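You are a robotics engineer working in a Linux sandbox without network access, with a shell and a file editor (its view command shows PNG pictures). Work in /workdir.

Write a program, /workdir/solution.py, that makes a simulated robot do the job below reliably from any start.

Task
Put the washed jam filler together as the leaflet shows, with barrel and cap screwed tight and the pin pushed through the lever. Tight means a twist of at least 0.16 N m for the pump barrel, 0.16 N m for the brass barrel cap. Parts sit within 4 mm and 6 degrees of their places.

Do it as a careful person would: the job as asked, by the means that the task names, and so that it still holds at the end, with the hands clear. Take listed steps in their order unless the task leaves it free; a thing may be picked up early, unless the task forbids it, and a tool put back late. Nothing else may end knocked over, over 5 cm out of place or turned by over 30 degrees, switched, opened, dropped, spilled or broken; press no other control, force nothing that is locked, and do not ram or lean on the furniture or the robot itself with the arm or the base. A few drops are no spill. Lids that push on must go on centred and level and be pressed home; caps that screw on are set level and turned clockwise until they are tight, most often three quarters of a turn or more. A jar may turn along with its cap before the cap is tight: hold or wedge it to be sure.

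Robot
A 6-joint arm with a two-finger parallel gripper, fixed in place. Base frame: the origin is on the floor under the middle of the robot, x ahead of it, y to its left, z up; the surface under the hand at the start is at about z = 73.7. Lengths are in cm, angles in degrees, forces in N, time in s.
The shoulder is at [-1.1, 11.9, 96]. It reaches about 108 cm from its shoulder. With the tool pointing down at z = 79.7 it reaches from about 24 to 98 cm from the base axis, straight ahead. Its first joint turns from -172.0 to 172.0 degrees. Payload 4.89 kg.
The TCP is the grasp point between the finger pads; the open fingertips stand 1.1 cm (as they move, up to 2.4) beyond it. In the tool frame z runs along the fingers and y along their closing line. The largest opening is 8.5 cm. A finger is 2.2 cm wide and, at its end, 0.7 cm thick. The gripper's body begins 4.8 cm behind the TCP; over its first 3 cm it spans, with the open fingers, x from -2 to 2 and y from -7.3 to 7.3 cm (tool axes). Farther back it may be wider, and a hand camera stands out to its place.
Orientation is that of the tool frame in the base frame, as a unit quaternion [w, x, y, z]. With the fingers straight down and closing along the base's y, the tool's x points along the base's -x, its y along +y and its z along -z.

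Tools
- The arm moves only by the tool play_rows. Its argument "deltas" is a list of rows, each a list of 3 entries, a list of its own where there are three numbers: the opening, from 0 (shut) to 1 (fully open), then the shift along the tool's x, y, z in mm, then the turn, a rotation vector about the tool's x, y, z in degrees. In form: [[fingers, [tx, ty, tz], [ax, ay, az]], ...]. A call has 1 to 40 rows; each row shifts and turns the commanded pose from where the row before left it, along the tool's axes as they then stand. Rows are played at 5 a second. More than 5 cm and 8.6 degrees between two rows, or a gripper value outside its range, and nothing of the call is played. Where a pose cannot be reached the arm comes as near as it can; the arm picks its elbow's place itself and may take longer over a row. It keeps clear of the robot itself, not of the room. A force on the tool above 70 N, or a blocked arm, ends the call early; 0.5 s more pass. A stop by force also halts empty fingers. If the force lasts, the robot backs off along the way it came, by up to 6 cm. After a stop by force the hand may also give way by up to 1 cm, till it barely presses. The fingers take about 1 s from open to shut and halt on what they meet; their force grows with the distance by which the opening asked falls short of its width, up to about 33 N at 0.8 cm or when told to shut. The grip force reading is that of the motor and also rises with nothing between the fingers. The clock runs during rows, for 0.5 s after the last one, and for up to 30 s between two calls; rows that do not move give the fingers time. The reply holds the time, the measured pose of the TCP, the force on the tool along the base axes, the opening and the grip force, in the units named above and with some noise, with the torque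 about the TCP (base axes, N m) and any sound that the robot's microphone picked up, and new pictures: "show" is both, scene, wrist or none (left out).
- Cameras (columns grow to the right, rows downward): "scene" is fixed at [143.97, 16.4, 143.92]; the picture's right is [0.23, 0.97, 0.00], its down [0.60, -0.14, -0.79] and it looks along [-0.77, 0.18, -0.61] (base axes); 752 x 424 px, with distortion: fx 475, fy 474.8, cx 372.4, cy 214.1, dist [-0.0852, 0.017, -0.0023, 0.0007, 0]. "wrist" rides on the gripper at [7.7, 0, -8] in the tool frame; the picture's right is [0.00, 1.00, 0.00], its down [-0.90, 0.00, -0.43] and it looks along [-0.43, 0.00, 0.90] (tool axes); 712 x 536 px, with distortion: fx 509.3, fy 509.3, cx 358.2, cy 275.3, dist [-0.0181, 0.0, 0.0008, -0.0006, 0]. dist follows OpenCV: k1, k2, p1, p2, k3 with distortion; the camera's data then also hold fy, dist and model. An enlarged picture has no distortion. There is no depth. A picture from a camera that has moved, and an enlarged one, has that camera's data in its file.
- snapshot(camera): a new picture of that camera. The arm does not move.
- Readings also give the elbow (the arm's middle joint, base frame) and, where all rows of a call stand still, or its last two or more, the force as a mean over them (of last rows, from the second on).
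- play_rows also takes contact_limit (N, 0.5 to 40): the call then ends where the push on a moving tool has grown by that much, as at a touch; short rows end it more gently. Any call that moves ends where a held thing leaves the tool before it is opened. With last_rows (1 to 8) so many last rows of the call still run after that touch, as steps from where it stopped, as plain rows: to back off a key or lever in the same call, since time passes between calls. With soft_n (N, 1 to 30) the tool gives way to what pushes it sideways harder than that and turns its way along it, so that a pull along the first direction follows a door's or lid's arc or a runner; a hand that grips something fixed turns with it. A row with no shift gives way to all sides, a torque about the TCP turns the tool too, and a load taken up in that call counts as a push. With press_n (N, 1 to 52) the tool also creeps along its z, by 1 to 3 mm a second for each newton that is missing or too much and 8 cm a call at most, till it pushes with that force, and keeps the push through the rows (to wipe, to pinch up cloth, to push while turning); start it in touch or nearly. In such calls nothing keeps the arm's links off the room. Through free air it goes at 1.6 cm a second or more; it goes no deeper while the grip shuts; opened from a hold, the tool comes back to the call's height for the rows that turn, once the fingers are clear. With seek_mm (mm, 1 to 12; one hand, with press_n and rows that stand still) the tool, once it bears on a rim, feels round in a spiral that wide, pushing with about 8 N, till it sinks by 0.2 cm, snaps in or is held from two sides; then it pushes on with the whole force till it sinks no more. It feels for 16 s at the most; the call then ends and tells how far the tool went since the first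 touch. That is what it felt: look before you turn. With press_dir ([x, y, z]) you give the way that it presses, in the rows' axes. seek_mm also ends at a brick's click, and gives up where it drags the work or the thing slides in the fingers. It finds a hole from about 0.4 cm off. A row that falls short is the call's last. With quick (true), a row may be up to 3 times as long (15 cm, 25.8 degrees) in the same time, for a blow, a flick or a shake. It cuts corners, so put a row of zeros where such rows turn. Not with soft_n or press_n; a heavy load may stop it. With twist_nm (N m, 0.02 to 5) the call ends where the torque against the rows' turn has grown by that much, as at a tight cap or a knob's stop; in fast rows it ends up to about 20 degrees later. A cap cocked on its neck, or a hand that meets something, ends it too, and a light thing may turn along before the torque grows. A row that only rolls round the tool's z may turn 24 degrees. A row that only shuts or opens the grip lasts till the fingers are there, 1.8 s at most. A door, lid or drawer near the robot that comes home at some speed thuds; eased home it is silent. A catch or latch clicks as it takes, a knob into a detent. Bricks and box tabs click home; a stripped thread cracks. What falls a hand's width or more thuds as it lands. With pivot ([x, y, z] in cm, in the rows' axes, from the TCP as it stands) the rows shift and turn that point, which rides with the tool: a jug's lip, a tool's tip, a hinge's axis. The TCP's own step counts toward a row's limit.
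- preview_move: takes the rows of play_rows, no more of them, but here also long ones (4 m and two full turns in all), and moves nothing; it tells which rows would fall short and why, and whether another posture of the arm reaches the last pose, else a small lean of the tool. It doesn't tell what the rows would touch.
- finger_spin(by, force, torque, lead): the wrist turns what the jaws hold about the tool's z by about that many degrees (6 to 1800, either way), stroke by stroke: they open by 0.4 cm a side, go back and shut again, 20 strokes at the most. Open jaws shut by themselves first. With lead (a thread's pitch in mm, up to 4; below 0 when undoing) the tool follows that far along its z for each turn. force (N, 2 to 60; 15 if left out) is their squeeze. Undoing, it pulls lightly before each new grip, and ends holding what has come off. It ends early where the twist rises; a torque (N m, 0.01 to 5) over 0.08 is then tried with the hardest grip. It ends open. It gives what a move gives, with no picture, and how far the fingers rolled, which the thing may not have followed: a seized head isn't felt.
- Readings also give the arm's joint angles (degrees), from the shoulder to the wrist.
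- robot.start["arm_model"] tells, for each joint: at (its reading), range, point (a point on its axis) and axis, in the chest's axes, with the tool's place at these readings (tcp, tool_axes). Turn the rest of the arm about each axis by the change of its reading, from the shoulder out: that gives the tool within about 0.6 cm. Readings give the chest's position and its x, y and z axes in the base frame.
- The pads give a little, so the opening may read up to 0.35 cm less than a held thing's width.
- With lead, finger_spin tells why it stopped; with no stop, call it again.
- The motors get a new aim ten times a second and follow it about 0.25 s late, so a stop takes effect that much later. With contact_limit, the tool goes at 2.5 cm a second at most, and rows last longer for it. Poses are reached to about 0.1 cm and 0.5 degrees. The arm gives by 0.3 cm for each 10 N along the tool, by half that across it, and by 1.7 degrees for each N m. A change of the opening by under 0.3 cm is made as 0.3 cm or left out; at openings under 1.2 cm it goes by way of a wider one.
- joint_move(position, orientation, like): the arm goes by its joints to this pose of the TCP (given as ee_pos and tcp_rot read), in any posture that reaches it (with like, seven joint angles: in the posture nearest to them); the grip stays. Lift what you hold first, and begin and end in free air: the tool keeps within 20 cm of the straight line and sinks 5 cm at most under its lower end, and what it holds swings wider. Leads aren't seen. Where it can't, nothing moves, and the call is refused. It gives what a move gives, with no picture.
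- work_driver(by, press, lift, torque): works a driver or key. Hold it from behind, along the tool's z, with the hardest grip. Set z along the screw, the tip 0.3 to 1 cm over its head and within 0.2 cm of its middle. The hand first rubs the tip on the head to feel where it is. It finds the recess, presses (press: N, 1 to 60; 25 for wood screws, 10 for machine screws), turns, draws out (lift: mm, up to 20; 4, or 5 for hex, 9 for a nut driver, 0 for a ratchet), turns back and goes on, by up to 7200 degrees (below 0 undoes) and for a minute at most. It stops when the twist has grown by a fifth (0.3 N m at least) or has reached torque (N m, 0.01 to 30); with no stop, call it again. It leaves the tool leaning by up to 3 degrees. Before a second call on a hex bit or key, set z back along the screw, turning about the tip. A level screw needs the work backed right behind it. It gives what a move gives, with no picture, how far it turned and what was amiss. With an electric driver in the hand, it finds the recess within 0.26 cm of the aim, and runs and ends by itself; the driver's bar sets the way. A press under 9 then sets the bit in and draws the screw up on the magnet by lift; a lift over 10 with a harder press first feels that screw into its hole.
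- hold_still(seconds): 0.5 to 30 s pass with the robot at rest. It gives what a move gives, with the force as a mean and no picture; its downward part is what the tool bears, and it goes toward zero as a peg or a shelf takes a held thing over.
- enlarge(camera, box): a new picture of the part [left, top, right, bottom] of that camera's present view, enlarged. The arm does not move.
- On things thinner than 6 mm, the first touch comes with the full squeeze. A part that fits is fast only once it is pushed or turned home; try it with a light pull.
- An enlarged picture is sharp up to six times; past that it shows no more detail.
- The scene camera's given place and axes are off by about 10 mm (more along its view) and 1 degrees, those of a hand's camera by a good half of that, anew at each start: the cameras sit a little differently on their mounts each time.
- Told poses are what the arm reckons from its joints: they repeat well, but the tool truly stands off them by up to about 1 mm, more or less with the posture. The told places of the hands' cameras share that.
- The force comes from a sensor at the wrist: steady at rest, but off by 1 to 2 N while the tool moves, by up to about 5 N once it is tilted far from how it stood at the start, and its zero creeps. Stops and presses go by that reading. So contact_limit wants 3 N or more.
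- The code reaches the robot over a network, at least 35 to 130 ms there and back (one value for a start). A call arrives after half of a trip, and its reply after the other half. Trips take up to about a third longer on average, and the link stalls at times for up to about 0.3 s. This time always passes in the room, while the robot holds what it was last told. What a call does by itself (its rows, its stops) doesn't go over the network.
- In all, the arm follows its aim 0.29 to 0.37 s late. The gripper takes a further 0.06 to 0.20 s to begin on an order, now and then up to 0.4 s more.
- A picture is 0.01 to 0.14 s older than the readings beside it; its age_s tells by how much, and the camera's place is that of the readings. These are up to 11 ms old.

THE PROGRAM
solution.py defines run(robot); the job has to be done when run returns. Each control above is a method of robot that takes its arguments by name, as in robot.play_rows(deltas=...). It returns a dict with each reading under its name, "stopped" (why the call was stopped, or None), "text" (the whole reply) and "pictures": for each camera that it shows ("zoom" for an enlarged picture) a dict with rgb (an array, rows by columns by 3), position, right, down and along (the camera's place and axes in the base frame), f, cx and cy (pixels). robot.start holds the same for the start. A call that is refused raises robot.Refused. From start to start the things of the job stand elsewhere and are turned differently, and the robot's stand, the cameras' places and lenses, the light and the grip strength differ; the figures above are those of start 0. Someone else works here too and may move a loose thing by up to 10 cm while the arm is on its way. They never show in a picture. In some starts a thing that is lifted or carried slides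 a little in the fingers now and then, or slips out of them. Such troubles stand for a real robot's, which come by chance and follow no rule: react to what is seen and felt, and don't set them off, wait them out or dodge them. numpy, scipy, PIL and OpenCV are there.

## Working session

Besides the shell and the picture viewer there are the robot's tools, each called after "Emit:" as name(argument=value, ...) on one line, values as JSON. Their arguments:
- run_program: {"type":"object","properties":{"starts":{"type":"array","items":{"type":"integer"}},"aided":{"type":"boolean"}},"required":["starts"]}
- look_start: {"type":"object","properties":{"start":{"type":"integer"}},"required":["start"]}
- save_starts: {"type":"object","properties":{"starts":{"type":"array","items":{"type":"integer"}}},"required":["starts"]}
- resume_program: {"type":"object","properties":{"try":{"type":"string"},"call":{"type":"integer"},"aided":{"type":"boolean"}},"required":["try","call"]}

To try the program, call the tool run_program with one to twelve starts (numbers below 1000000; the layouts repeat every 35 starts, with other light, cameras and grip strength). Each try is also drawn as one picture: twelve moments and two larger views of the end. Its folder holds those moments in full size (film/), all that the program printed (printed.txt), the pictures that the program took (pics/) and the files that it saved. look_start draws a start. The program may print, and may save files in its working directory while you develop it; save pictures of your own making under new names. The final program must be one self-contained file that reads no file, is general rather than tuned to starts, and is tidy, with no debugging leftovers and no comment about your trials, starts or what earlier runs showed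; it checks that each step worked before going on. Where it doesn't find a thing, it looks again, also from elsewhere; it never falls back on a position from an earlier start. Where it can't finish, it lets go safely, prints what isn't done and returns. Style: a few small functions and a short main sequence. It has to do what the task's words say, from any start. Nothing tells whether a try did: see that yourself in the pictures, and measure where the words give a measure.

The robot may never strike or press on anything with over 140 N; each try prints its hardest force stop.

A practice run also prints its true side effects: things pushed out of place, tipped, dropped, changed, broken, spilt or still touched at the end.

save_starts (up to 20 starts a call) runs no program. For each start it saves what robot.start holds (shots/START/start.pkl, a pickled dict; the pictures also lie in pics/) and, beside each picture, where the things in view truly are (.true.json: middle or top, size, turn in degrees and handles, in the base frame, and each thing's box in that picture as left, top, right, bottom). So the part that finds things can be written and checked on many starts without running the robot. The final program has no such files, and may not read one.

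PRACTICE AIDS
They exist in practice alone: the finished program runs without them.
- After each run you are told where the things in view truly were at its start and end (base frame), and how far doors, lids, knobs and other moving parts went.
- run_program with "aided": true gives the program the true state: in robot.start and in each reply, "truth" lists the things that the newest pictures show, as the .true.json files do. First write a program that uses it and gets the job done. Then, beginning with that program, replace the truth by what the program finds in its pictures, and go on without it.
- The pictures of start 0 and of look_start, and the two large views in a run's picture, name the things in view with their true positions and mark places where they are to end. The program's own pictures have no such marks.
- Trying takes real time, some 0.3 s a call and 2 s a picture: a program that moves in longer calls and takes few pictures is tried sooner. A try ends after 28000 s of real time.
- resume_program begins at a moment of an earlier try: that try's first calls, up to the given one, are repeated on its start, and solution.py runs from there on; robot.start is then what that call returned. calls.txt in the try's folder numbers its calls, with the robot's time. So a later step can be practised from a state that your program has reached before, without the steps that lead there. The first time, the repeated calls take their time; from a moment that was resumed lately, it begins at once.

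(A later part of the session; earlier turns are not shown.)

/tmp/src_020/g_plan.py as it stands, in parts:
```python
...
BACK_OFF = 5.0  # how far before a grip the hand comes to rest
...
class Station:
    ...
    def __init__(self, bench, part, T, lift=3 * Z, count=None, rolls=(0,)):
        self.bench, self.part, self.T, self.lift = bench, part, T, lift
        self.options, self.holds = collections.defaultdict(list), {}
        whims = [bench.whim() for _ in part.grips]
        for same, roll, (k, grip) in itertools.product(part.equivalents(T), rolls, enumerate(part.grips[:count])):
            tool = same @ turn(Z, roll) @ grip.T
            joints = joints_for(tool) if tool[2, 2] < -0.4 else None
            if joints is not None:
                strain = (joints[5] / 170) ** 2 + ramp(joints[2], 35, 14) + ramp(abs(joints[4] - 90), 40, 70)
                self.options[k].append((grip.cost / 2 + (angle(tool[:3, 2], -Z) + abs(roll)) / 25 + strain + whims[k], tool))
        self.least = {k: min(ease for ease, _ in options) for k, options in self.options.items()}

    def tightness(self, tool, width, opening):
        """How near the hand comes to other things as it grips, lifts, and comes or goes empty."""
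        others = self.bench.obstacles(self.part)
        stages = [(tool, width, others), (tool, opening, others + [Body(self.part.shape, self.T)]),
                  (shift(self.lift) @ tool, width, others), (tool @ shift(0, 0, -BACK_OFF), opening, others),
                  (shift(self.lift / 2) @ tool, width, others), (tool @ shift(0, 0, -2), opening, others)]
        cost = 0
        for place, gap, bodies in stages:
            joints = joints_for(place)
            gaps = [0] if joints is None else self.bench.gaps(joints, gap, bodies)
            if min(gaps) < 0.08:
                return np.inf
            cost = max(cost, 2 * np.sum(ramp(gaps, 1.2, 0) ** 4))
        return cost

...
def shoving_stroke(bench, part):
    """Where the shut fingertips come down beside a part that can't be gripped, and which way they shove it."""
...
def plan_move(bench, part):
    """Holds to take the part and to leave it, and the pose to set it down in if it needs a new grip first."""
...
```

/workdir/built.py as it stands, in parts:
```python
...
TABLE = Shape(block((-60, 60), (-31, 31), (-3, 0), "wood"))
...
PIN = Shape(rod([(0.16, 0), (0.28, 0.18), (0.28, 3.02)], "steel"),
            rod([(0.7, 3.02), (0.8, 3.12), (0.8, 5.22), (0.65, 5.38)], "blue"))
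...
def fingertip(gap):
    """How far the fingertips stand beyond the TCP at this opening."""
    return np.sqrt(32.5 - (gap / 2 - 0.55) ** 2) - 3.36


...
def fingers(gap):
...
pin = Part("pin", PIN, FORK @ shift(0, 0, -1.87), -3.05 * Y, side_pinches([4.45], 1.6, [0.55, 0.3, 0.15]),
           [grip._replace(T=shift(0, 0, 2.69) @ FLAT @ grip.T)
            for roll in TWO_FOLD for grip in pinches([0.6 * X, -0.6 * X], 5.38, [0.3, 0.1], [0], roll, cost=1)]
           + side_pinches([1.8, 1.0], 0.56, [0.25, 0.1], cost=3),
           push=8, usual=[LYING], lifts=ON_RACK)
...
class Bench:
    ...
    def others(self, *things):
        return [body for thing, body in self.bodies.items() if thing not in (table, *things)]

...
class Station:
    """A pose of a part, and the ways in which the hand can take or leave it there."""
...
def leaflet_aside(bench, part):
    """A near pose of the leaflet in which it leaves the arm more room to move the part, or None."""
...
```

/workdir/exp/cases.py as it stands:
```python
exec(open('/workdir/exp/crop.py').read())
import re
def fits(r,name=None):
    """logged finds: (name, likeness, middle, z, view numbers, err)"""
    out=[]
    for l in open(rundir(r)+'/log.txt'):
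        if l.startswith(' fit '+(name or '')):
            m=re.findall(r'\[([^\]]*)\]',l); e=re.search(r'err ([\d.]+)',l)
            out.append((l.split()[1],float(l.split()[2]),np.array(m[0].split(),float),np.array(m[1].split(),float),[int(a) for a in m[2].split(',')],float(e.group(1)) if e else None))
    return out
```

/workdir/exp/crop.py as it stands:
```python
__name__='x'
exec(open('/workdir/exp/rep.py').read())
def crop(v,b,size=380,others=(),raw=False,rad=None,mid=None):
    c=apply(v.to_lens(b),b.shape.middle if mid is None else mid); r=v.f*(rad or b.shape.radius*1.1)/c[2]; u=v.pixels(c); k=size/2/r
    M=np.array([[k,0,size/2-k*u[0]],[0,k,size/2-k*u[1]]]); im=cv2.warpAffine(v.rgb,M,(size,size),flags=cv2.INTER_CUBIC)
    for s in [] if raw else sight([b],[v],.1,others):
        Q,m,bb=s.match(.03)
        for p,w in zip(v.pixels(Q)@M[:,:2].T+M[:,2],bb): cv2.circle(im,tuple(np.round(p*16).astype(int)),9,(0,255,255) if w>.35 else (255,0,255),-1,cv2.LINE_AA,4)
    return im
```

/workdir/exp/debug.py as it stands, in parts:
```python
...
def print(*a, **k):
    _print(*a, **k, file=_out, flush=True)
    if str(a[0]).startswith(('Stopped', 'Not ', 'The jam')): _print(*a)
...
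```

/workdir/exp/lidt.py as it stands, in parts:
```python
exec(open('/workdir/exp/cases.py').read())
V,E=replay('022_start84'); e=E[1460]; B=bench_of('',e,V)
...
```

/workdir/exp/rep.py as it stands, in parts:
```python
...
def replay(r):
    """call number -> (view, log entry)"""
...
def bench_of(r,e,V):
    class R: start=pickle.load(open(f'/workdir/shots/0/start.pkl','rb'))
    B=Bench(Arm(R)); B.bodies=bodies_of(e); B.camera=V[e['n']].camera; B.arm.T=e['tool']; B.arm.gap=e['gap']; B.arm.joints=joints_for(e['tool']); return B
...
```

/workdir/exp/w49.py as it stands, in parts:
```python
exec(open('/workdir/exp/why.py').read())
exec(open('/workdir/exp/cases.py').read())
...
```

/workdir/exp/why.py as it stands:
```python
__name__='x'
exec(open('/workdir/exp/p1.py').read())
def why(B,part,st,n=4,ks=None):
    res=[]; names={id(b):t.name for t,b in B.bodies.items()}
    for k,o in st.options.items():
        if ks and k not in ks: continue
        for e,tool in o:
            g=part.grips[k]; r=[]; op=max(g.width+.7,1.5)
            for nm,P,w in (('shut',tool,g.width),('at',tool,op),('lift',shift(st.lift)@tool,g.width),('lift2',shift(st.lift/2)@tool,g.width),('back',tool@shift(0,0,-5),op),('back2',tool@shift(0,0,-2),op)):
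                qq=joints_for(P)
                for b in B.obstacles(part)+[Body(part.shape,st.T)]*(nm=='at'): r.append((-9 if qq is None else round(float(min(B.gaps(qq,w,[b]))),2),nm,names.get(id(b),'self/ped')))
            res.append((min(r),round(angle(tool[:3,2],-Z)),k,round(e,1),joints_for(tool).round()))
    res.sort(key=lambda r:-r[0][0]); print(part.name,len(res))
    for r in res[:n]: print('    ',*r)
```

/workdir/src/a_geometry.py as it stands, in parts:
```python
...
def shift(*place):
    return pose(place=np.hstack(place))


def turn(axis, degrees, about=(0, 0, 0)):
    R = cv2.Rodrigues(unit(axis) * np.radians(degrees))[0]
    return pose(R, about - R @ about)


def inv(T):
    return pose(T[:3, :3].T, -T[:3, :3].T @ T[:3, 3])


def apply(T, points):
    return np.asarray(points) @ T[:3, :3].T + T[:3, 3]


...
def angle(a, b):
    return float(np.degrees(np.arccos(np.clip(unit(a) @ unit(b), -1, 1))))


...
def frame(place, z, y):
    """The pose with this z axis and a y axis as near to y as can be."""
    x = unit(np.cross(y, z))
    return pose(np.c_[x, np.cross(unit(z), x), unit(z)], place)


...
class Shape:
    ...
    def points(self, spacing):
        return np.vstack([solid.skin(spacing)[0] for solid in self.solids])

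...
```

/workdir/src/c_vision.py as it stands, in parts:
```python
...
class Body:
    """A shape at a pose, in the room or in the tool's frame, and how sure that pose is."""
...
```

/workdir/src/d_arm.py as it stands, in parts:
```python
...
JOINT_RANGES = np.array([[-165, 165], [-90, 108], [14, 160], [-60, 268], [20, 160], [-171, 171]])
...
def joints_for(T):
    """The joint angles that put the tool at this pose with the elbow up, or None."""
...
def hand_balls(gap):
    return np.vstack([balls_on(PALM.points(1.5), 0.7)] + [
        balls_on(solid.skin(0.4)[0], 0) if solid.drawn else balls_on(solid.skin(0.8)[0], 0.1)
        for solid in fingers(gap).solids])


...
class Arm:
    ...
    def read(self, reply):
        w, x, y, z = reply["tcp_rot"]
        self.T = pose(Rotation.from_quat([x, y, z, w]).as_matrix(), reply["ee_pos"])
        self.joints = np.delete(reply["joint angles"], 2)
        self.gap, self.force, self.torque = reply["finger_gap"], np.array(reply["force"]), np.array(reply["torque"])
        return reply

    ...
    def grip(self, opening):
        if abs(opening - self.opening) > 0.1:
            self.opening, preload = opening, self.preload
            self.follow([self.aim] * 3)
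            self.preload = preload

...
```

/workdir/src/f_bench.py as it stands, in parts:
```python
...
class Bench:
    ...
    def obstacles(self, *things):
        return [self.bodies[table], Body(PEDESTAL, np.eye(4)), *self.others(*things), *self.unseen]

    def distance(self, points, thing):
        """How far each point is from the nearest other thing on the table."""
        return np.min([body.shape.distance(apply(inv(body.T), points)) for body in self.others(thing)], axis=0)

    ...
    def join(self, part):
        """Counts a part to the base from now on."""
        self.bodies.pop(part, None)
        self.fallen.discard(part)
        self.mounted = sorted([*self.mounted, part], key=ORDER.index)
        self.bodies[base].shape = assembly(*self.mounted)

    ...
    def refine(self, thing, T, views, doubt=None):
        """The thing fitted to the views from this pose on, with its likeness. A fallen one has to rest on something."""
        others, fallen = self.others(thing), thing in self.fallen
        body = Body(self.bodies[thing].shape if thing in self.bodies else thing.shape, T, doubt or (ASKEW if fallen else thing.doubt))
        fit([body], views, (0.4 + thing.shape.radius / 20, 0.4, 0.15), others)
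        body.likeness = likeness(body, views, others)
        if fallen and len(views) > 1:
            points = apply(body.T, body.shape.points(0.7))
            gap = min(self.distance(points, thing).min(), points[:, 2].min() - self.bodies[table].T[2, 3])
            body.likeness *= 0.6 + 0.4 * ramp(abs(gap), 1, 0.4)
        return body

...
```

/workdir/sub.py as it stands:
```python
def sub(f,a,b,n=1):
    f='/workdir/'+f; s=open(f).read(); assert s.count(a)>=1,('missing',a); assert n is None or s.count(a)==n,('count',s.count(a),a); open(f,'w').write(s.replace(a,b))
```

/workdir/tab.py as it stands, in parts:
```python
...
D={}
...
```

```bash
cd /workdir && cat exp/rep.py exp/dev.py; grep -n "fit pin" runs/023_start27/log.txt | head -3; cat > exp/w27.py <<'EOF'
exec(open('/workdir/exp/why.py').read())
exec(open('/workdir/exp/cases.py').read())
V,E=replay('023_start27')
for n in (456,):
    B=bench_of('023_start27',E[n],V)
    T=B.bodies[pin].T; print(T, B.bodies[table].T, apply(inv(B.bodies[table].T),T[:3,3]))
    st=Station(B,pin,T); why(B,pin,st,8)
    print([ (k,pin.grips[k].width) for k in st.options][:60])
EOF
python3 exp/w27.py
```

```text
exec(open('/workdir/exp/dev.py').read())
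def rundir(r): return glob.glob(f'/workdir/runs/{r}')[0]
def replay(r):
    """call number -> (view, log entry)"""
    L=pickle.load(open(rundir(r)+'/log.pkl','rb')); cam=Body(None,L[-1]['camera'],[.6]*3+[.4]*3); cam.prior=np.eye(4)
    class Lazy(dict):
        def __missing__(s,n):
            e=E[n]; s[n]=View(load(F[sorted(E).index(n)]),cam,e['tool'],e['gap']); s[n].n=n; return s[n]
    F=sorted(glob.glob(rundir(r)+'/pics/*_zoom.png'),key=lambda f:int(f.split('/')[-1].split('_')[0]))
    E={e['n']:e for e in L}
    return Lazy(),E
def bodies_of(e): return {globals()[k]:Body(globals()[k].shape,T,globals()[k].doubt) for k,T in e['bodies'].items()}
def held_of(e): return [] if e['held'] is None else [Body(globals()[e['part']].shape,e['held'],on_tool=True)]
def bench_of(r,e,V):
    class R: start=pickle.load(open(f'/workdir/shots/0/start.pkl','rb'))
    B=Bench(Arm(R)); B.bodies=bodies_of(e); B.camera=V[e['n']].camera; B.arm.T=e['tool']; B.arm.gap=e['gap']; B.arm.joints=joints_for(e['tool']); return B
if __name__=='__main__' and len(sys.argv)>2:
    V,E=replay(sys.argv[1]); ims=[]; ns=[int(a) for a in sys.argv[3:]]; keys=sorted(E)
    for n in ns:
        e=E[abs(n)]; nxt=E[keys[min(keys.index(abs(n))+1,len(keys)-1)]]
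        bs=[b for t,b in bodies_of(nxt if e['held'] is None and nxt['held'] is None else e).items() if t is not table]+held_of(e)
        ims.append(draw(V[n],bs,1,bs) if n>0 else V[-n].rgb)
    grid(ims,min(3,len(ims)),'/workdir/v/a.png',float(sys.argv[2]),[str(n) for n in ns])
import glob as _g
exec(compile(''.join(open(f).read() for f in sorted(_g.glob('/workdir/src/[a-z]_*.py'))),'/workdir/built.py','exec'))
open('/workdir/built.py','w').write(''.join(open(f).read() for f in sorted(_g.glob('/workdir/src/[a-z]_*.py'))))
import pickle, json, glob, sys, time
sys.path.insert(0,'/workdir')
from show import grid
from tab import D
np.set_printoptions(precision=2,suppress=True,linewidth=170)
def load(f):
    p=json.load(open(f.replace('.png','.json'))); p['rgb']=cv2.imread(f)[...,::-1].copy(); return p
def draw(v,bodies,up=1,others=()):
    im=cv2.resize(v.rgb,None,fx=up,fy=up,interpolation=cv2.INTER_CUBIC)
    for s in sight(bodies,[v],.1,others):
        Q,m,b=s.match(.03)
        for u,bb in zip(v.px(Q) if 0 else v.pixels(Q),b): cv2.circle(im,tuple(np.round(((u+.5)*up-.5)*16).astype(int)),14,(0,255,255) if bb>.35 else (255,0,255),-1,cv2.LINE_AA,4)
    return im
TN=dict(pan='black drip pan',nozzle='filling nozzle',valve='red valve',spring='pump spring',barrel='pump barrel',piston='white piston',cap='brass barrel cap',lever='pump lever',pin='pivot pin',hopper='jam hopper',lid='orange hopper lid',base='jam filler base',leaflet='jam filler leaflet',rack='green drying rack',stand='green hopper stand')
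def calibrated(s,run='007'):
    pics=pickle.load(open(f'runs/{run}_start{s}/survey.pkl','rb'))[2]
    cam=Body(None,np.eye(4),[.6]*3+[.3]*3); views=[View(p,cam,8.5) for p in pics[:-1]]
    mean=View(dict(pics[0],rgb=np.mean([p['rgb'] for p in pics[:-1]],0).astype(np.uint8)),cam); hand=Body(fingers(8.5),np.eye(4),on_tool=True); res=[]
    for x,y in itertools.product((-.5,0,.5),(-.7,0,.7)):
        cam.T=shift(x,y,0); res.append((fit([hand],[mean],(.8,.4,.15,.06),free=[cam]),cam.T))
    q,cam.T=max(res,key=lambda r:r[0])
    t=D[s][TN['base']]; base=Body(BASE,shift(t['centre'][:2],t['foot_top_z'][0])@turn(Z,t['yaw'])@shift(2,.35,0),(1,1,1,.05,.05,3))
    for reach in (.6,.3,.12):
        ss=sight([base],views,reach,())+sight([hand],[mean],reach,())
        for sh in (.5,.35,.25,.18,.18): adjust(ss,[base,cam],reach*sh)
    return views,cam,base,pics[-1]
def tune(make,p,steps,cases,tol=.1,rounds=2):
    """coordinate search of shape parameters; cases=[(body,views)]"""
    p=list(p)
    def sc(p):
        sh=make(*p); tot=0
        for b,vs in cases:
            b.shape=sh; tot+=np.mean(np.concatenate([s.match(tol)[2] for s in sight([b],vs,tol*3,())]))
        return tot/len(cases)
    for r in range(rounds):
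        best=sc(p)
        for k,st in enumerate(steps):
            p0=p[k]
            for d in (-3,-2,-1,1,2,3):
                q=list(p); q[k]=p0+d*st/2**r; x=sc(q)
                if x>best: best,p=x,q
        sc(p)
        print(np.round(p,2),round(best,3),[round(fit([b],vs,(tol*5,tol*2)),2) for b,vs in cases],flush=True)
    return p
68: fit pin 0.71 [70.28 80.71 74.16] z[-0.42  0.9  -0.09] [3, 5, 7, 9, 11, 13, 15, 17, 19, 21]   [] 2s
597: fit pin 0.74 [70.49 80.65 73.92] z[-0.46  0.89  0.02] [452, 454]   [] 1s
606: fit pin 0.73 [70.49 80.67 73.96] z[-0.47  0.88  0.03] [456, 458]   [] 1s
[[-0.24 -0.85 -0.46 71.73]
 [-0.1  -0.45  0.89 78.26]
 [-0.97  0.26  0.02 73.87]
 [ 0.    0.    0.    1.  ]] [[ 1.    0.    0.   30.5 ]
 [ 0.    1.    0.   67.5 ]
 [ 0.    0.    1.   73.27]
 [ 0.    0.    0.    1.  ]] [41.23 10.76  0.6 ]
pin 280
     (0.04, 'at', 'table') 47 93 4.9 [ 34.  88.  16. 129.  50.  99.]
     (0.02, 'at', 'table') 47 129 5.0 [ 34.  87.  18. 130.  49.  98.]
     (-0.02, 'at', 'table') 47 75 4.7 [ 34.  88.  15. 129.  50.  99.]
     (-0.02, 'at', 'table') 47 111 4.8 [ 34.  87.  17. 130.  49.  98.]
     (-0.1, 'at', 'table') 41 122 3.9 [ 37.  79.  34. 147.  66. -80.]
     (-0.1, 'at', 'table') 41 123 4.0 [ 37.  79.  34. 147.  66. 100.]
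     (-0.1, 'at', 'table') 51 93 4.4 [ 34.  84.  29. 149.  51.  98.]
     (-0.12, 'at', 'table') 48 104 3.9 [ 38.  79.  41. 164.  68. -81.]
[(54, 5.38), (55, 5.38), (56, 5.38), (57, 5.38), (58, 5.38), (59, 5.38), (60, 5.38), (61, 5.38), (0, 1.6), (1, 1.6), (4, 1.6), (5, 1.6), (6, 1.6), (7, 1.6), (18, 1.6), (19, 1.6), (22, 1.6), (23, 1.6), (24, 1.6), (25, 1.6), (36, 1.6), (37, 1.6), (40, 1.6), (41, 1.6), (42, 1.6), (43, 1.6), (62, 0.56), (63, 0.56), (64, 0.56), (65, 0.56), (66, 0.56), (67, 0.56), (68, 0.56), (69, 0.56), (80, 0.56), (81, 0.56), (82, 0.56), (83, 0.56), (84, 0.56), (85, 0.56), (86, 0.56), (87, 0.56), (98, 0.56), (99, 0.56), (100, 0.56), (101, 0.56), (102, 0.56), (103, 0.56), (104, 0.56), (105, 0.56), (116, 0.56), (117, 0.56), (118, 0.56), (119, 0.56), (120, 0.56), (121, 0.56), (122, 0.56), (123, 0.56), (12, 1.6), (13, 1.6)]
```

View /workdir/runs/023_start27/film/00_0s.png

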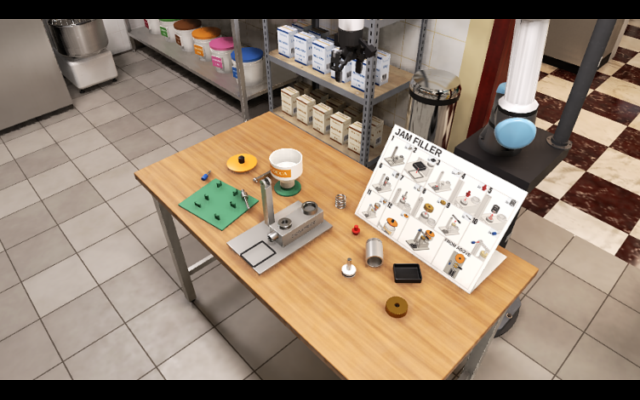

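```bash
cd /workdir && cp -r src /tmp/src_023 && grep -n "class Body" -A32 src/c_vision.py && grep -n "def resting" -A8 src/*.py && grep -n "\[:, 2\].min()" src/*.py
```

```text
9:class Body:
10-    """A shape at a pose, in the room or in the tool's frame, and how sure that pose is."""
11-
12-    def __init__(self, shape, T, doubt=(1, 1, 1, 5, 5, 5), on_tool=False):
13-        self.shape, self.on_tool, self.likeness = shape, on_tool, 1.0
14-        self.expect(T, doubt)
15-
16-    def expect(self, T, doubt):
17-        self.T, self.prior, self.doubt = T, T, np.r_[doubt[:3], np.radians(doubt[3:])]
18-
19-    @property
20-    def middle(self):
21-        return apply(self.T, self.shape.middle)
22-
23-
24-def ramp(values, zero, one):
25-    return np.clip((values - zero) / (one - zero), 0, 1)
26-
27-
28-class View:
29-    """A picture. Its camera is a Body: the true place of the lens against the told one."""
30-
31-    def __init__(self, picture, camera, tool, gap):
32-        axes = Rotation.from_matrix(np.c_[picture["right"], picture["down"], picture["along"]])
33-        self.told, self.camera, self.tool = pose(axes.as_matrix(), picture["position"]), camera, tool
34-        self.f, self.centre, self.rgb = picture["f"], np.array([picture["cx"], picture["cy"]]), picture["rgb"]
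35-        self.size, self.sifted = np.array(self.rgb.shape[1::-1]), False
36-        self.hand = [Body(fingers(round(gap, 1)), np.eye(4), on_tool=True)]
37-        if "dist" in picture:
38-            lens = np.array([[self.f, 0, picture["cx"]], [0, self.f, picture["cy"]], [0, 0, 1]])
39-            self.rgb = cv2.undistort(self.rgb, lens, np.array(picture["dist"]))
40-
41-    def to_lens(self, body=None):
src/c_vision.py:324:def resting(shape, T):
src/c_vision.py-325-    """This attitude of the shape, set down on z = 0 with its middle over the origin."""
src/c_vision.py-326-    return shift(-apply(T, shape.middle)[:2], -apply(T, shape.points(0.3))[:, 2].min()) @ T
src/c_vision.py-327-
src/c_vision.py-328-
src/c_vision.py-329-def plan_of(views, masks, height):
src/c_vision.py-330-    """Maps of a level plane, a cm to the pixel: how far any picture shows bare ground there, and where one looks."""
src/c_vision.py-331-    x, y = np.meshgrid(*[np.arange(-160.0, 161)] * 2)
src/c_vision.py-332-    bare, seen = 0, 0
src/c_vision.py:326:    return shift(-apply(T, shape.middle)[:2], -apply(T, shape.points(0.3))[:, 2].min()) @ T
src/f_bench.py:213:            gap = min(self.distance(points, thing).min(), points[:, 2].min() - self.bodies[table].T[2, 3])
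src/g_plan.py:107:            tool = shift((points[:, 2].min() + 0.35 - apply(tool, fingers(0).points(0.4))[:, 2].min()) * Z) @ tool
```

```bash
cd /workdir && python3 - <<'EOF'
from sub import sub
sub('src/c_vision.py','''        return apply(self.T, self.shape.middle)

''','''        return apply(self.T, self.shape.middle)

    @property
    def foot(self):
        """The height of its lowest point."""
        return apply(self.T, self.shape.points(0.4))[:, 2].min()

''')
sub('src/g_plan.py','''        self.options, self.holds = collections.defaultdict(list), {}
''','''        self.options, self.holds = collections.defaultdict(list), {}
        top, *others = bench.obstacles(part)
        sunk = np.clip(top.T[2, 3] - Body(part.shape, T).foot, 0, 0.25)  # the table is no higher than what lies on it
        self.others = [Body(TABLE, shift(-sunk * Z) @ top.T), *others]
''')
sub('src/g_plan.py','''        others = self.bench.obstacles(self.part)
        stages = [(tool, width, others), (tool, opening, others + [Body(self.part.shape, self.T)]),
                  (shift(self.lift) @ tool, width, others), (tool @ shift(0, 0, -BACK_OFF), opening, others),
                  (shift(self.lift / 2) @ tool, width, others), (tool @ shift(0, 0, -2), opening, others)]
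        cost = 0
        for place, gap, bodies in stages:
            joints = joints_for(place)
            gaps = [0] if joints is None else self.bench.gaps(joints, gap, bodies)
''','''        stages = [(tool, width), (tool, opening, Body(self.part.shape, self.T)),
                  (shift(self.lift) @ tool, width), (tool @ shift(0, 0, -BACK_OFF), opening),
                  (shift(self.lift / 2) @ tool, width), (tool @ shift(0, 0, -2), opening)]
        cost = 0
        for place, gap, *itself in stages:
            joints = joints_for(place)
            gaps = [0] if joints is None else self.bench.gaps(joints, gap, self.others + itself)
''')
sub('src/g_plan.py','''            tool = shift((points[:, 2].min() + 0.35 - apply(tool, fingers(0).points(0.4))[:, 2].min()) * Z) @ tool
''','''            tool = shift((max(body.foot, bench.bodies[table].T[2, 3]) + 0.3 - Body(fingers(0), tool).foot) * Z) @ tool
''')
sub('src/f_bench.py','''            points = apply(body.T, body.shape.points(0.7))
            gap = min(self.distance(points, thing).min(), points[:, 2].min() - self.bodies[table].T[2, 3])
''','''            gap = min(self.distance(apply(body.T, body.shape.points(0.7)), thing).min(), body.foot - self.bodies[table].T[2, 3])
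''')
EOF
cat >> exp/w27.py <<'EOF'
    for p in E[n]['mounted']: B.join(globals()[p])
    t=time.time(); m=plan_move(B,pin); print(time.time()-t, m and (m.cost,m.taking.cost,m.taking.grip.width,angle(m.taking.tool[:3,2],-Z),joints_for(m.taking.tool)))
    print(shoving_stroke(B,pin))
    why(B,pin,st,8,range(54,62))
EOF
python3 exp/w27.py
```

```text
[[-0.24 -0.85 -0.46 71.73]
 [-0.1  -0.45  0.89 78.26]
 [-0.97  0.26  0.02 73.87]
 [ 0.    0.    0.    1.  ]] [[ 1.    0.    0.   30.5 ]
 [ 0.    1.    0.   67.5 ]
 [ 0.    0.    1.   73.27]
 [ 0.    0.    0.    1.  ]] [41.23 10.76  0.6 ]
pin 280
     (0.04, 'at', 'table') 47 93 4.9 [ 34.  88.  16. 129.  50.  99.]
     (0.02, 'at', 'table') 47 129 5.0 [ 34.  87.  18. 130.  49.  98.]
     (-0.02, 'at', 'table') 47 75 4.7 [ 34.  88.  15. 129.  50.  99.]
     (-0.02, 'at', 'table') 47 111 4.8 [ 34.  87.  17. 130.  49.  98.]
     (-0.1, 'at', 'table') 41 122 3.9 [ 37.  79.  34. 147.  66. -80.]
     (-0.1, 'at', 'table') 41 123 4.0 [ 37.  79.  34. 147.  66. 100.]
     (-0.1, 'at', 'table') 51 93 4.4 [ 34.  84.  29. 149.  51.  98.]
     (-0.12, 'at', 'table') 48 104 3.9 [ 38.  79.  41. 164.  68. -81.]
[(54, 5.38), (55, 5.38), (56, 5.38), (57, 5.38), (58, 5.38), (59, 5.38), (60, 5.38), (61, 5.38), (0, 1.6), (1, 1.6), (4, 1.6), (5, 1.6), (6, 1.6), (7, 1.6), (18, 1.6), (19, 1.6), (22, 1.6), (23, 1.6), (24, 1.6), (25, 1.6), (36, 1.6), (37, 1.6), (40, 1.6), (41, 1.6), (42, 1.6), (43, 1.6), (62, 0.56), (63, 0.56), (64, 0.56), (65, 0.56), (66, 0.56), (67, 0.56), (68, 0.56), (69, 0.56), (80, 0.56), (81, 0.56), (82, 0.56), (83, 0.56), (84, 0.56), (85, 0.56), (86, 0.56), (87, 0.56), (98, 0.56), (99, 0.56), (100, 0.56), (101, 0.56), (102, 0.56), (103, 0.56), (104, 0.56), (105, 0.56), (116, 0.56), (117, 0.56), (118, 0.56), (119, 0.56), (120,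 0.56), (121, 0.56), (122, 0.56), (123, 0.56), (12, 1.6), (13, 1.6)]
13.382686138153076 (np.float64(16.961786840037682), np.float64(6.68042089170419), 0.56, 46.72554835589168, array([ 34.06,  87.88,  15.69, 129.34,  49.57,  98.64]))
None
pin 24
     (-5.26, 'at', 'leaflet') 40 57 2.6 [ 47.  83.  28. 150. 102.  16.]
     (-5.26, 'at', 'leaflet') 40 59 3.6 [  47.   83.   28.  150.  102. -164.]
     (-5.46, 'at', 'leaflet') 40 56 2.5 [ 47.  83.  27. 149. 102.  16.]
     (-5.46, 'at', 'leaflet') 40 58 3.4 [  47.   83.   27.  149.  102. -164.]
     (-5.51, 'at', 'leaflet') 50 57 2.8 [ 48.  84.  33. 165. 105.  14.]
     (-5.51, 'at', 'leaflet') 50 59 3.7 [  48.   84.   33.  165.  105. -166.]
     (-5.66, 'at', 'leaflet') 50 56 2.6 [ 48.  84.  32. 165. 105.  14.]
     (-5.66, 'at', 'leaflet') 50 58 3.6 [  48.   84.   32.  165.  105. -166.]
```

```bash
cd /workdir && cat > exp/w27.py <<'EOF'
exec(open('/workdir/exp/why.py').read())
exec(open('/workdir/exp/cases.py').read())
V,E=replay('023_start27')
def d(m): return m and (round(m.cost,1),round(m.taking.cost,1),m.taking.grip.width,round(angle(m.taking.tool[:3,2],-Z)),joints_for(m.taking.tool))
for n in (456,):
    B=bench_of('023_start27',E[n],V)
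    for p in E[n]['mounted']: B.join(globals()[p])
    T=B.bodies[pin].T; print(B.bodies[leaflet].T)
    t=time.time(); A=leaflet_aside(B,pin); print(time.time()-t, A is not None and (inv(B.bodies[leaflet].T)@A)[:3,3])
    L=B.bodies.pop(leaflet)
    st=Station(B,pin,T); why(B,pin,st,8); why(B,pin,st,4,range(54,62))
    print(d(plan_move(B,pin))); print(shoving_stroke(B,pin))
    if A is not None:
        B.bodies[leaflet]=L; L.T=A; print(d(plan_move(B,pin))); print(shoving_stroke(B,pin))
EOF
python3 exp/w27.py
```

```text
[[-1.   -0.03  0.    0.64]
 [ 0.03 -1.    0.   49.19]
 [ 0.    0.    1.   73.34]
 [ 0.    0.    0.    1.  ]]
11.083359479904175 [4. 0. 0.]
pin 280
     (0.04, 'at', 'table') 35 86 4.3 [ 38.  86.  15. 126.  65. -79.]
     (0.04, 'at', 'table') 35 87 4.4 [ 38.  86.  15. 126.  65. 101.]
     (0.04, 'at', 'table') 47 93 4.9 [ 34.  88.  16. 129.  50.  99.]
     (0.02, 'at', 'table') 35 122 4.4 [ 37.  85.  17. 127.  65. -80.]
     (0.02, 'at', 'table') 35 123 4.5 [ 37.  85.  17. 127.  65. 100.]
     (0.02, 'at', 'table') 47 129 5.0 [ 34.  87.  18. 130.  49.  98.]
     (-0.02, 'at', 'table') 35 68 4.1 [ 37.  86.  14. 125.  65. -79.]
     (-0.02, 'at', 'table') 35 69 4.2 [ 37.  86.  14. 125.  65. 101.]
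pin 24
     (-3.97, 'at', 'hopper') 40 55 2.9 [ 47.  85.  23. 147. 101.  16.]
     (-3.97, 'at', 'hopper') 40 61 3.8 [  47.   85.   23.  147.  101. -164.]
     (-4.09, 'at', 'hopper') 40 57 2.6 [ 47.  83.  28. 150. 102.  16.]
     (-4.09, 'at', 'hopper') 40 59 3.6 [  47.   83.   28.  150.  102. -164.]
(np.float64(15.7), np.float64(6.3), 0.56, 35, array([ 37.04,  84.54,  17.44, 126.74,  64.65, -79.63]))
None
(np.float64(15.7), np.float64(6.3), 0.56, 35, array([ 37.04,  84.54,  17.44, 126.74,  64.65, -79.63]))
None
```

```bash
cd /workdir && cat exp/resume.py build.sh; cat > exp/w27.py <<'EOF'
exec(open('/workdir/exp/why.py').read())
exec(open('/workdir/exp/cases.py').read())
V,E=replay('023_start27')
def d(m): return m and (round(m.cost,1),round(m.taking.cost,1),m.taking.grip.width,[k for k,g in enumerate(pin.grips) if g is m.taking.grip],round(m.taking.grip.cost,2),round(angle(m.taking.tool[:3,2],-Z)),round(90-angle(m.taking.tool[:3,1],Z)),joints_for(m.taking.tool))
for n in (456,460,470,480,490,500,519):
    B=bench_of('023_start27',E[n],V)
    for p in E[n]['mounted']: B.join(globals()[p])
    t=time.time(); print(n,B.bodies[pin].middle,d(plan_move(B,pin)),round(time.time()-t))
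st=Station(B,pin,B.bodies[pin].T); why(B,pin,st,6,range(0,54))
EOF
python3 exp/w27.py
```

```text
# python3 exp/resume.py run part  -> exp/state.py
import pickle,sys,numpy as np
M=pickle.load(open(f'runs/{sys.argv[1]}/mark.pkl','rb'))[sys.argv[2]]
L=lambda T: np.round(T,5).tolist()
open('exp/state.py','w').write(f'''

STATE = {dict(camera=L(M['camera']),bodies={k:L(v) for k,v in M['bodies'].items()},part=sys.argv[2])}
def _survey(b):
    b.camera.T = np.array(STATE['camera'])
    for k, T in STATE['bodies'].items(): b.bodies[G[k]] = Body(G[k].shape, np.array(T), G[k].doubt)
    while ORDER[0] is not G[STATE['part']]: b.join(ORDER.pop(0))
Bench.survey = _survey
_run2 = run
def run(robot):
    robot.start = robot.play_rows(deltas=[[robot.start['finger_gap'] / 8.6, [0, 0, 0], [0, 0, 0]]], show='both')
    _run2(robot)
''')
print('call',M['n'])
cd /workdir && cat src/[a-z]_*.py $@ > solution.py && python3 -m py_compile solution.py && wc -l solution.py
456 [70.49 80.65 73.92] (np.float64(17.0), np.float64(6.7), 0.56, [93], 3.45, 47, 20, array([ 34.06,  87.88,  15.69, 129.34,  49.57,  98.64])) 13
460 [70.49 80.67 73.96] (np.float64(17.1), np.float64(6.9), 0.56, [93], 3.45, 47, 20, array([ 33.92,  88.42,  14.69, 128.63,  48.85,  98.19])) 12
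470 [70.5  80.68 73.9 ] (np.float64(18.0), np.float64(7.5), 0.56, [129], 3.85, 48, 20, array([ 33.24,  87.81,  16.38, 129.31,  47.76,  97.47])) 13
480 [70.51 80.68 73.89] (np.float64(17.9), np.float64(7.5), 0.56, [129], 3.85, 47, 20, array([ 33.36,  87.66,  16.36, 129.01,  48.41,  97.36])) 13
490 [70.54 80.73 73.84] None 2
500 [70.44 80.6  73.99] (np.float64(16.9), np.float64(6.6), 0.56, [93], 3.45, 47, 20, array([ 34.12,  86.91,  17.78, 131.05,  49.87,  99.55])) 14
519 [70.97 81.01 73.96] (np.float64(17.1), np.float64(6.9), 0.56, [93], 3.45, 47, 20, array([ 34.35,  88.83,  14.  , 130.45,  50.85, 101.58])) 13
pin 76
     (-0.12, 'at', 'table') 51 13 3.1 [ 36.  89.  20. 146.  54. 103.]
     (-0.12, 'at', 'table') 51 31 3.4 [ 36.  88.  21. 147.  54. 103.]
     (-0.12, 'at', 'table') 51 49 3.6 [ 36.  87.  22. 147.  54. 103.]
     (-0.35, 'lift', 'leaflet') 56 13 3.0 [ 37.  87.  27. 162.  55. 102.]
     (-0.4, 'lift2', 'leaflet') 56 31 3.3 [ 37.  87.  28. 162.  55. 102.]
     (-0.42, 'lift2', 'leaflet') 56 49 3.5 [ 37.  86.  29. 163.  55. 102.]
```

```bash
cd /workdir && cat > exp/w27b.py <<'EOF'
exec(open('/workdir/exp/why.py').read())
exec(open('/workdir/exp/cases.py').read())
V,E=replay('023_start27')
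n=456
B=bench_of('023_start27',E[n],V)
for p in E[n]['mounted']: B.join(globals()[p])
JOINT_RANGES[2,0]=float(sys.argv[1])
T=B.bodies[pin].T; T=frame(apply(T,PIN.middle),T[:3,2]*[1,1,0],np.cross(Z,T[:3,2]))@shift(-PIN.middle); foot=Body(PIN,T).foot; print(T,foot)
names={id(b):t.name for t,b in B.bodies.items()}
def g(height,width,depth,lean):
    slope, side = np.tan(np.radians(abs(lean) + 0.01)), np.sign(lean + 0.01)
    touch = min(depth * (slope + 1 / slope), 2.2 * np.hypot(1, slope))
    corner = shift(depth, 0, height + side * (touch / 2 - depth * slope))
    return corner @ turn(Y, 90 + lean) @ shift(1.1 * side, 0, -fingertip(width))
for h,w,dp in ((4.45,1.6,.15),(3.6,1.6,.15),(1.8,.56,.25),(1.0,.56,.25)):
  print('---',h,w,dp)
  for roll in (0,5,10,15,20,25,-5,-10,-15,-20,-25):
    out=[]
    for lean in (28,35,42,48,54,60,-28,-35,-42,-48,-54,-60):
      best=None
      for flip in (0,180):
        tool=T@turn(Z,roll)@g(h,w,dp,lean)@turn(Z,flip); op=max(w+.7,1.5)
        qs=[joints_for(P) for P in (tool,shift(3*Z)@tool,tool@shift(0,0,-5))]
        if any(q is None for q in qs): continue
        r=min((round(float(min(B.gaps(q,op,[b]))),1),names.get(id(b))) for q in qs for b in B.others(pin))
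        hb=hand_balls(op); tb=min(apply(tool,hb[:,:3])[:,2]-hb[:,3])-foot
        e=(round(tb,2),r,round(qs[0][2]))
        if best is None or e>best: best=e
      if best: out.append(f'L{lean}: tb{best[0]} {best[1][0]}{best[1][1][:4]} q{best[2]}')
    if out: print(roll,' | '.join(out))
EOF
python3 exp/w27b.py 4
```

```text
[[ 0.   -0.89 -0.46 71.73]
 [ 0.   -0.46  0.89 78.26]
 [-1.    0.    0.   73.92]
 [ 0.    0.    0.    1.  ]] 73.14957230871745
--- 4.45 1.6 0.15
-25 L-28: tb-0.13 -2.6leaf q18 | L-35: tb-0.13 -1.1leaf q19 | L-42: tb-0.13 0.1leaf q17 | L-48: tb-0.13 0.3dryi q12
--- 3.6 1.6 0.15
-20 L-35: tb0.02 -0.5leaf q8 | L-42: tb0.02 0.6dryi q7
-25 L-28: tb-0.13 -2.2leaf q20 | L-35: tb-0.13 -0.8leaf q21 | L-42: tb-0.13 0.5dryi q20 | L-48: tb-0.13 0.5dryi q15 | L-54: tb-0.13 0.3lid q5
--- 1.8 0.56 0.25
-20 L-28: tb0.04 -1.1leaf q13 | L-35: tb0.04 0.3leaf q16 | L-42: tb0.04 1.3dryi q15 | L-48: tb0.04 0.9lid q11
-25 L-28: tb-0.07 -1.0leaf q25 | L-35: tb-0.07 0.2leaf q25 | L-42: tb-0.07 1.2dryi q24 | L-48: tb-0.07 0.7lid q20 | L-54: tb-0.07 0.1lid q13
--- 1.0 0.56 0.25
-20 L-28: tb0.04 -0.7leaf q16 | L-35: tb0.04 0.7leaf q18 | L-42: tb0.04 1.2lid q17 | L-48: tb0.04 0.4lid q14 | L-54: tb0.04 -0.3lid q5
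-25 L-28: tb-0.07 -0.5leaf q27 | L-35: tb-0.07 0.7leaf q27 | L-42: tb-0.07 0.9lid q25 | L-48: tb-0.07 0.0lid q22 | L-54: tb-0.07 -0.5lid q16
```

Emit:
save_starts(starts=[20,21,22,23,24,25,26,27,62,97,132,167])

```text
shots/20: start.pkl, pics/000_scene.true.json, pics/000_wrist.true.json
shots/21: start.pkl, pics/000_scene.true.json, pics/000_wrist.true.json
shots/22: start.pkl, pics/000_scene.true.json, pics/000_wrist.true.json
shots/23: start.pkl, pics/000_scene.true.json, pics/000_wrist.true.json
shots/24: start.pkl, pics/000_scene.true.json, pics/000_wrist.true.json
shots/25: start.pkl, pics/000_scene.true.json, pics/000_wrist.true.json
shots/26: start.pkl, pics/000_scene.true.json, pics/000_wrist.true.json
shots/27: start.pkl, pics/000_scene.true.json, pics/000_wrist.true.json
shots/62: start.pkl, pics/000_scene.true.json, pics/000_wrist.true.json
shots/97: start.pkl, pics/000_scene.true.json, pics/000_wrist.true.json
shots/132: start.pkl, pics/000_scene.true.json, pics/000_wrist.true.json
shots/167: start.pkl, pics/000_scene.true.json, pics/000_wrist.true.json
```

```bash
cd /workdir && cat tab.py; python3 - <<'EOF'
from tab import D
for s in (27,62,97,132,167):
    print(s,{k:(v['centre'],v['yaw']) for k,v in D[s].items() if k in('pivot pin','pump lever','jam filler base','jam hopper')})
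EOF
```

```text
import json,glob,pickle,numpy as np
D={}
for s in range(35):
    try: t=json.load(open(f'shots/{s}/pics/000_scene.true.json'))['things']
    except: continue
    w=json.load(open(f'shots/{s}/pics/000_wrist.true.json'))['things']
    D[s]={x['name']:x for x in t+w}
if __name__=='__main__':
  for n in D[0]:
    print(n, set(tuple(D[s][n]['size']) for s in D if n in D[s]))
    o=[]
    for s in D:
        if n in D[s]:
            x=D[s][n]; z0=D[s]['jam filler base']['foot_top_z'][0]
            o.append(f"{s}:r{np.hypot(*x['centre'][:2]):.0f} a{np.degrees(np.arctan2(x['centre'][1],x['centre'][0])):.0f} z{x['centre'][2]-z0:.1f} y{x['yaw']:.0f} t{x['tilt']}")
        else: o.append(f'{s}:--')
    print('   ',' | '.join(o))
  for s in D:
    st=pickle.load(open(f'shots/{s}/start.pkl','rb'))
    p=st['pictures']
    print(s,D[s]['jam filler base']['foot_top_z'][0],st['ee_pos'],st['tcp_rot'],st['chest position'],p['scene']['position'],p['scene']['f'],p['wrist']['f'],p['wrist']['rgb'].shape,p['scene']['rgb'].shape)
27 {'jam filler base': ([30.6, 81.1, 82.3], 179.0), 'pump lever': ([56.0, 63.1, 74.1], -91.0), 'pivot pin': ([70.4, 80.7, 73.9], -153.0), 'jam hopper': ([46.3, 64.7, 79.6], 173.0)}Traceback (most recent call last):
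  File "<stdin>", line 3, in <module>
KeyError: 62
```

```bash
cd /workdir && sed -i 's/for s in range(35):/for s in range(200):/' tab.py; python3 - <<'EOF'
from tab import D
import numpy as np
for s in (27,62,97,132,167):
    print(s,{k:(v['centre'],v['yaw']) for k,v in D[s].items() if k in('pivot pin','pump lever','jam filler base','jam hopper')})
for s in range(28):
    z=D[s]['jam filler base']['foot_top_z'][0]
    print(s,[(k.split()[-1],round(np.hypot(v['centre'][0]-6,v['centre'][1])),round(v['centre'][2]-z,1)) for k,v in D[s].items() if np.hypot(v['centre'][0]-6,v['centre'][1])>94 or k in('pivot pin','pump lever','filling nozzle') and v['centre'][2]-z<1.8])
EOF
```

```text
27 {'jam filler base': ([30.6, 81.1, 82.3], 179.0), 'pump lever': ([56.0, 63.1, 74.1], -91.0), 'pivot pin': ([70.4, 80.7, 73.9], -153.0), 'jam hopper': ([46.3, 64.7, 79.6], 173.0)}
62 {'jam filler base': ([30.6, 81.1, 83.6], 179.0), 'pump lever': ([56.0, 63.1, 75.4], -91.0), 'pivot pin': ([70.4, 80.7, 75.2], -153.0), 'jam hopper': ([46.3, 64.7, 80.9], 173.0)}
97 {'jam filler base': ([30.6, 81.1, 84.0], 179.0), 'pump lever': ([56.0, 63.1, 75.9], -91.0), 'pivot pin': ([70.4, 80.7, 75.7], -153.0), 'jam hopper': ([46.3, 64.7, 81.4], 173.0)}
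132 {'jam filler base': ([30.6, 81.1, 82.7], 179.0), 'pump lever': ([56.0, 63.1, 74.6], -91.0), 'pivot pin': ([70.4, 80.7, 74.4], -153.0), 'jam hopper': ([46.3, 64.7, 80.1], 173.0)}
167 {'jam filler base': ([30.6, 81.1, 82.4], 179.0), 'pump lever': ([56.0, 63.1, 74.2], -91.0), 'pivot pin': ([70.4, 80.7, 74.1], -153.0), 'jam hopper': ([46.3, 64.7, 79.8], 173.0)}
0 [('nozzle', 93, 1.7), ('pin', 83, 0.8)]
1 [('nozzle', 52, 1.1), ('piston', 99, 2.8), ('pin', 60, 0.8), ('cap', 100, 0.8)]
2 [('nozzle', 80, 1.2), ('lever', 97, 1.3), ('pin', 80, 0.8)]
3 [('nozzle', 96, 1.2), ('lever', 89, 1.3), ('pin', 101, 0.8)]
4 [('nozzle', 92, 1.1), ('lever', 84, 1.6), ('pin', 76, 0.8)]
5 [('nozzle', 79, 1.7), ('lever', 94, 1.3), ('pin', 97, 0.8)]
6 [('lever', 75, 1.0), ('pin', 88, 0.8)]
7 [('nozzle', 93, 1.1), ('lever', 92, 1.5), ('pin', 81, 0.8)]
8 [('nozzle', 85, 1.1), ('lever', 94, 1.3), ('pin', 105, 0.8)]
9 [('nozzle', 90, 1.7), ('lever', 91, 1.0), ('pin', 94, 1.4)]
10 [('nozzle', 88, 1.2), ('lever', 93, 1.0), ('pin', 74, 0.8)]
11 [('nozzle', 74, 1.1), ('lever', 81, 0.9), ('pin', 93, 0.8)]
12 [('nozzle', 87, 1.2), ('lever', 101, 1.3), ('pin', 98, 0.8)]
13 [('nozzle', 71, 1.2), ('lever', 98, 1.3), ('pin', 89, 0.8)]
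14 [('nozzle', 57, 1.1), ('lever', 99, 1.3), ('pin', 103, 1.3)]
15 [('nozzle', 84, 1.7), ('lever', 59, 1.0), ('pin', 76, 0.8)]
16 [('nozzle', 100, 1.1), ('spring', 95, 1.8), ('lever', 92, 1.3), ('pin', 78, 0.8)]
17 [('nozzle', 96, 1.1), ('lever', 93, 1.2), ('pin', 62, 0.8)]
18 [('nozzle', 82, 1.2), ('lever', 88, 0.8), ('pin', 79, 0.8)]
19 [('nozzle', 58, 1.2), ('lever', 103, 1.0), ('pin', 95, 0.8)]
20 [('nozzle', 101, 1.7)]
21 [('nozzle', 76, 1.1), ('pin', 94, 0.8)]
22 [('nozzle', 96, 1.1), ('lever', 86, 1.3), ('pin', 73, 0.8)]
23 [('nozzle', 88, 1.2), ('lever', 97, 1.5), ('pin', 99, 0.8)]
24 [('nozzle', 81, 1.7), ('lever', 86, 1.3), ('pin', 84, 0.8)]
25 [('nozzle', 58, 1.2), ('lever', 95, 1.3), ('pin', 96, 1.4)]
26 [('nozzle', 88, 1.2), ('pin', 90, 0.9)]
27 [('lever', 81, 1.0), ('pin', 103, 0.8)]
```

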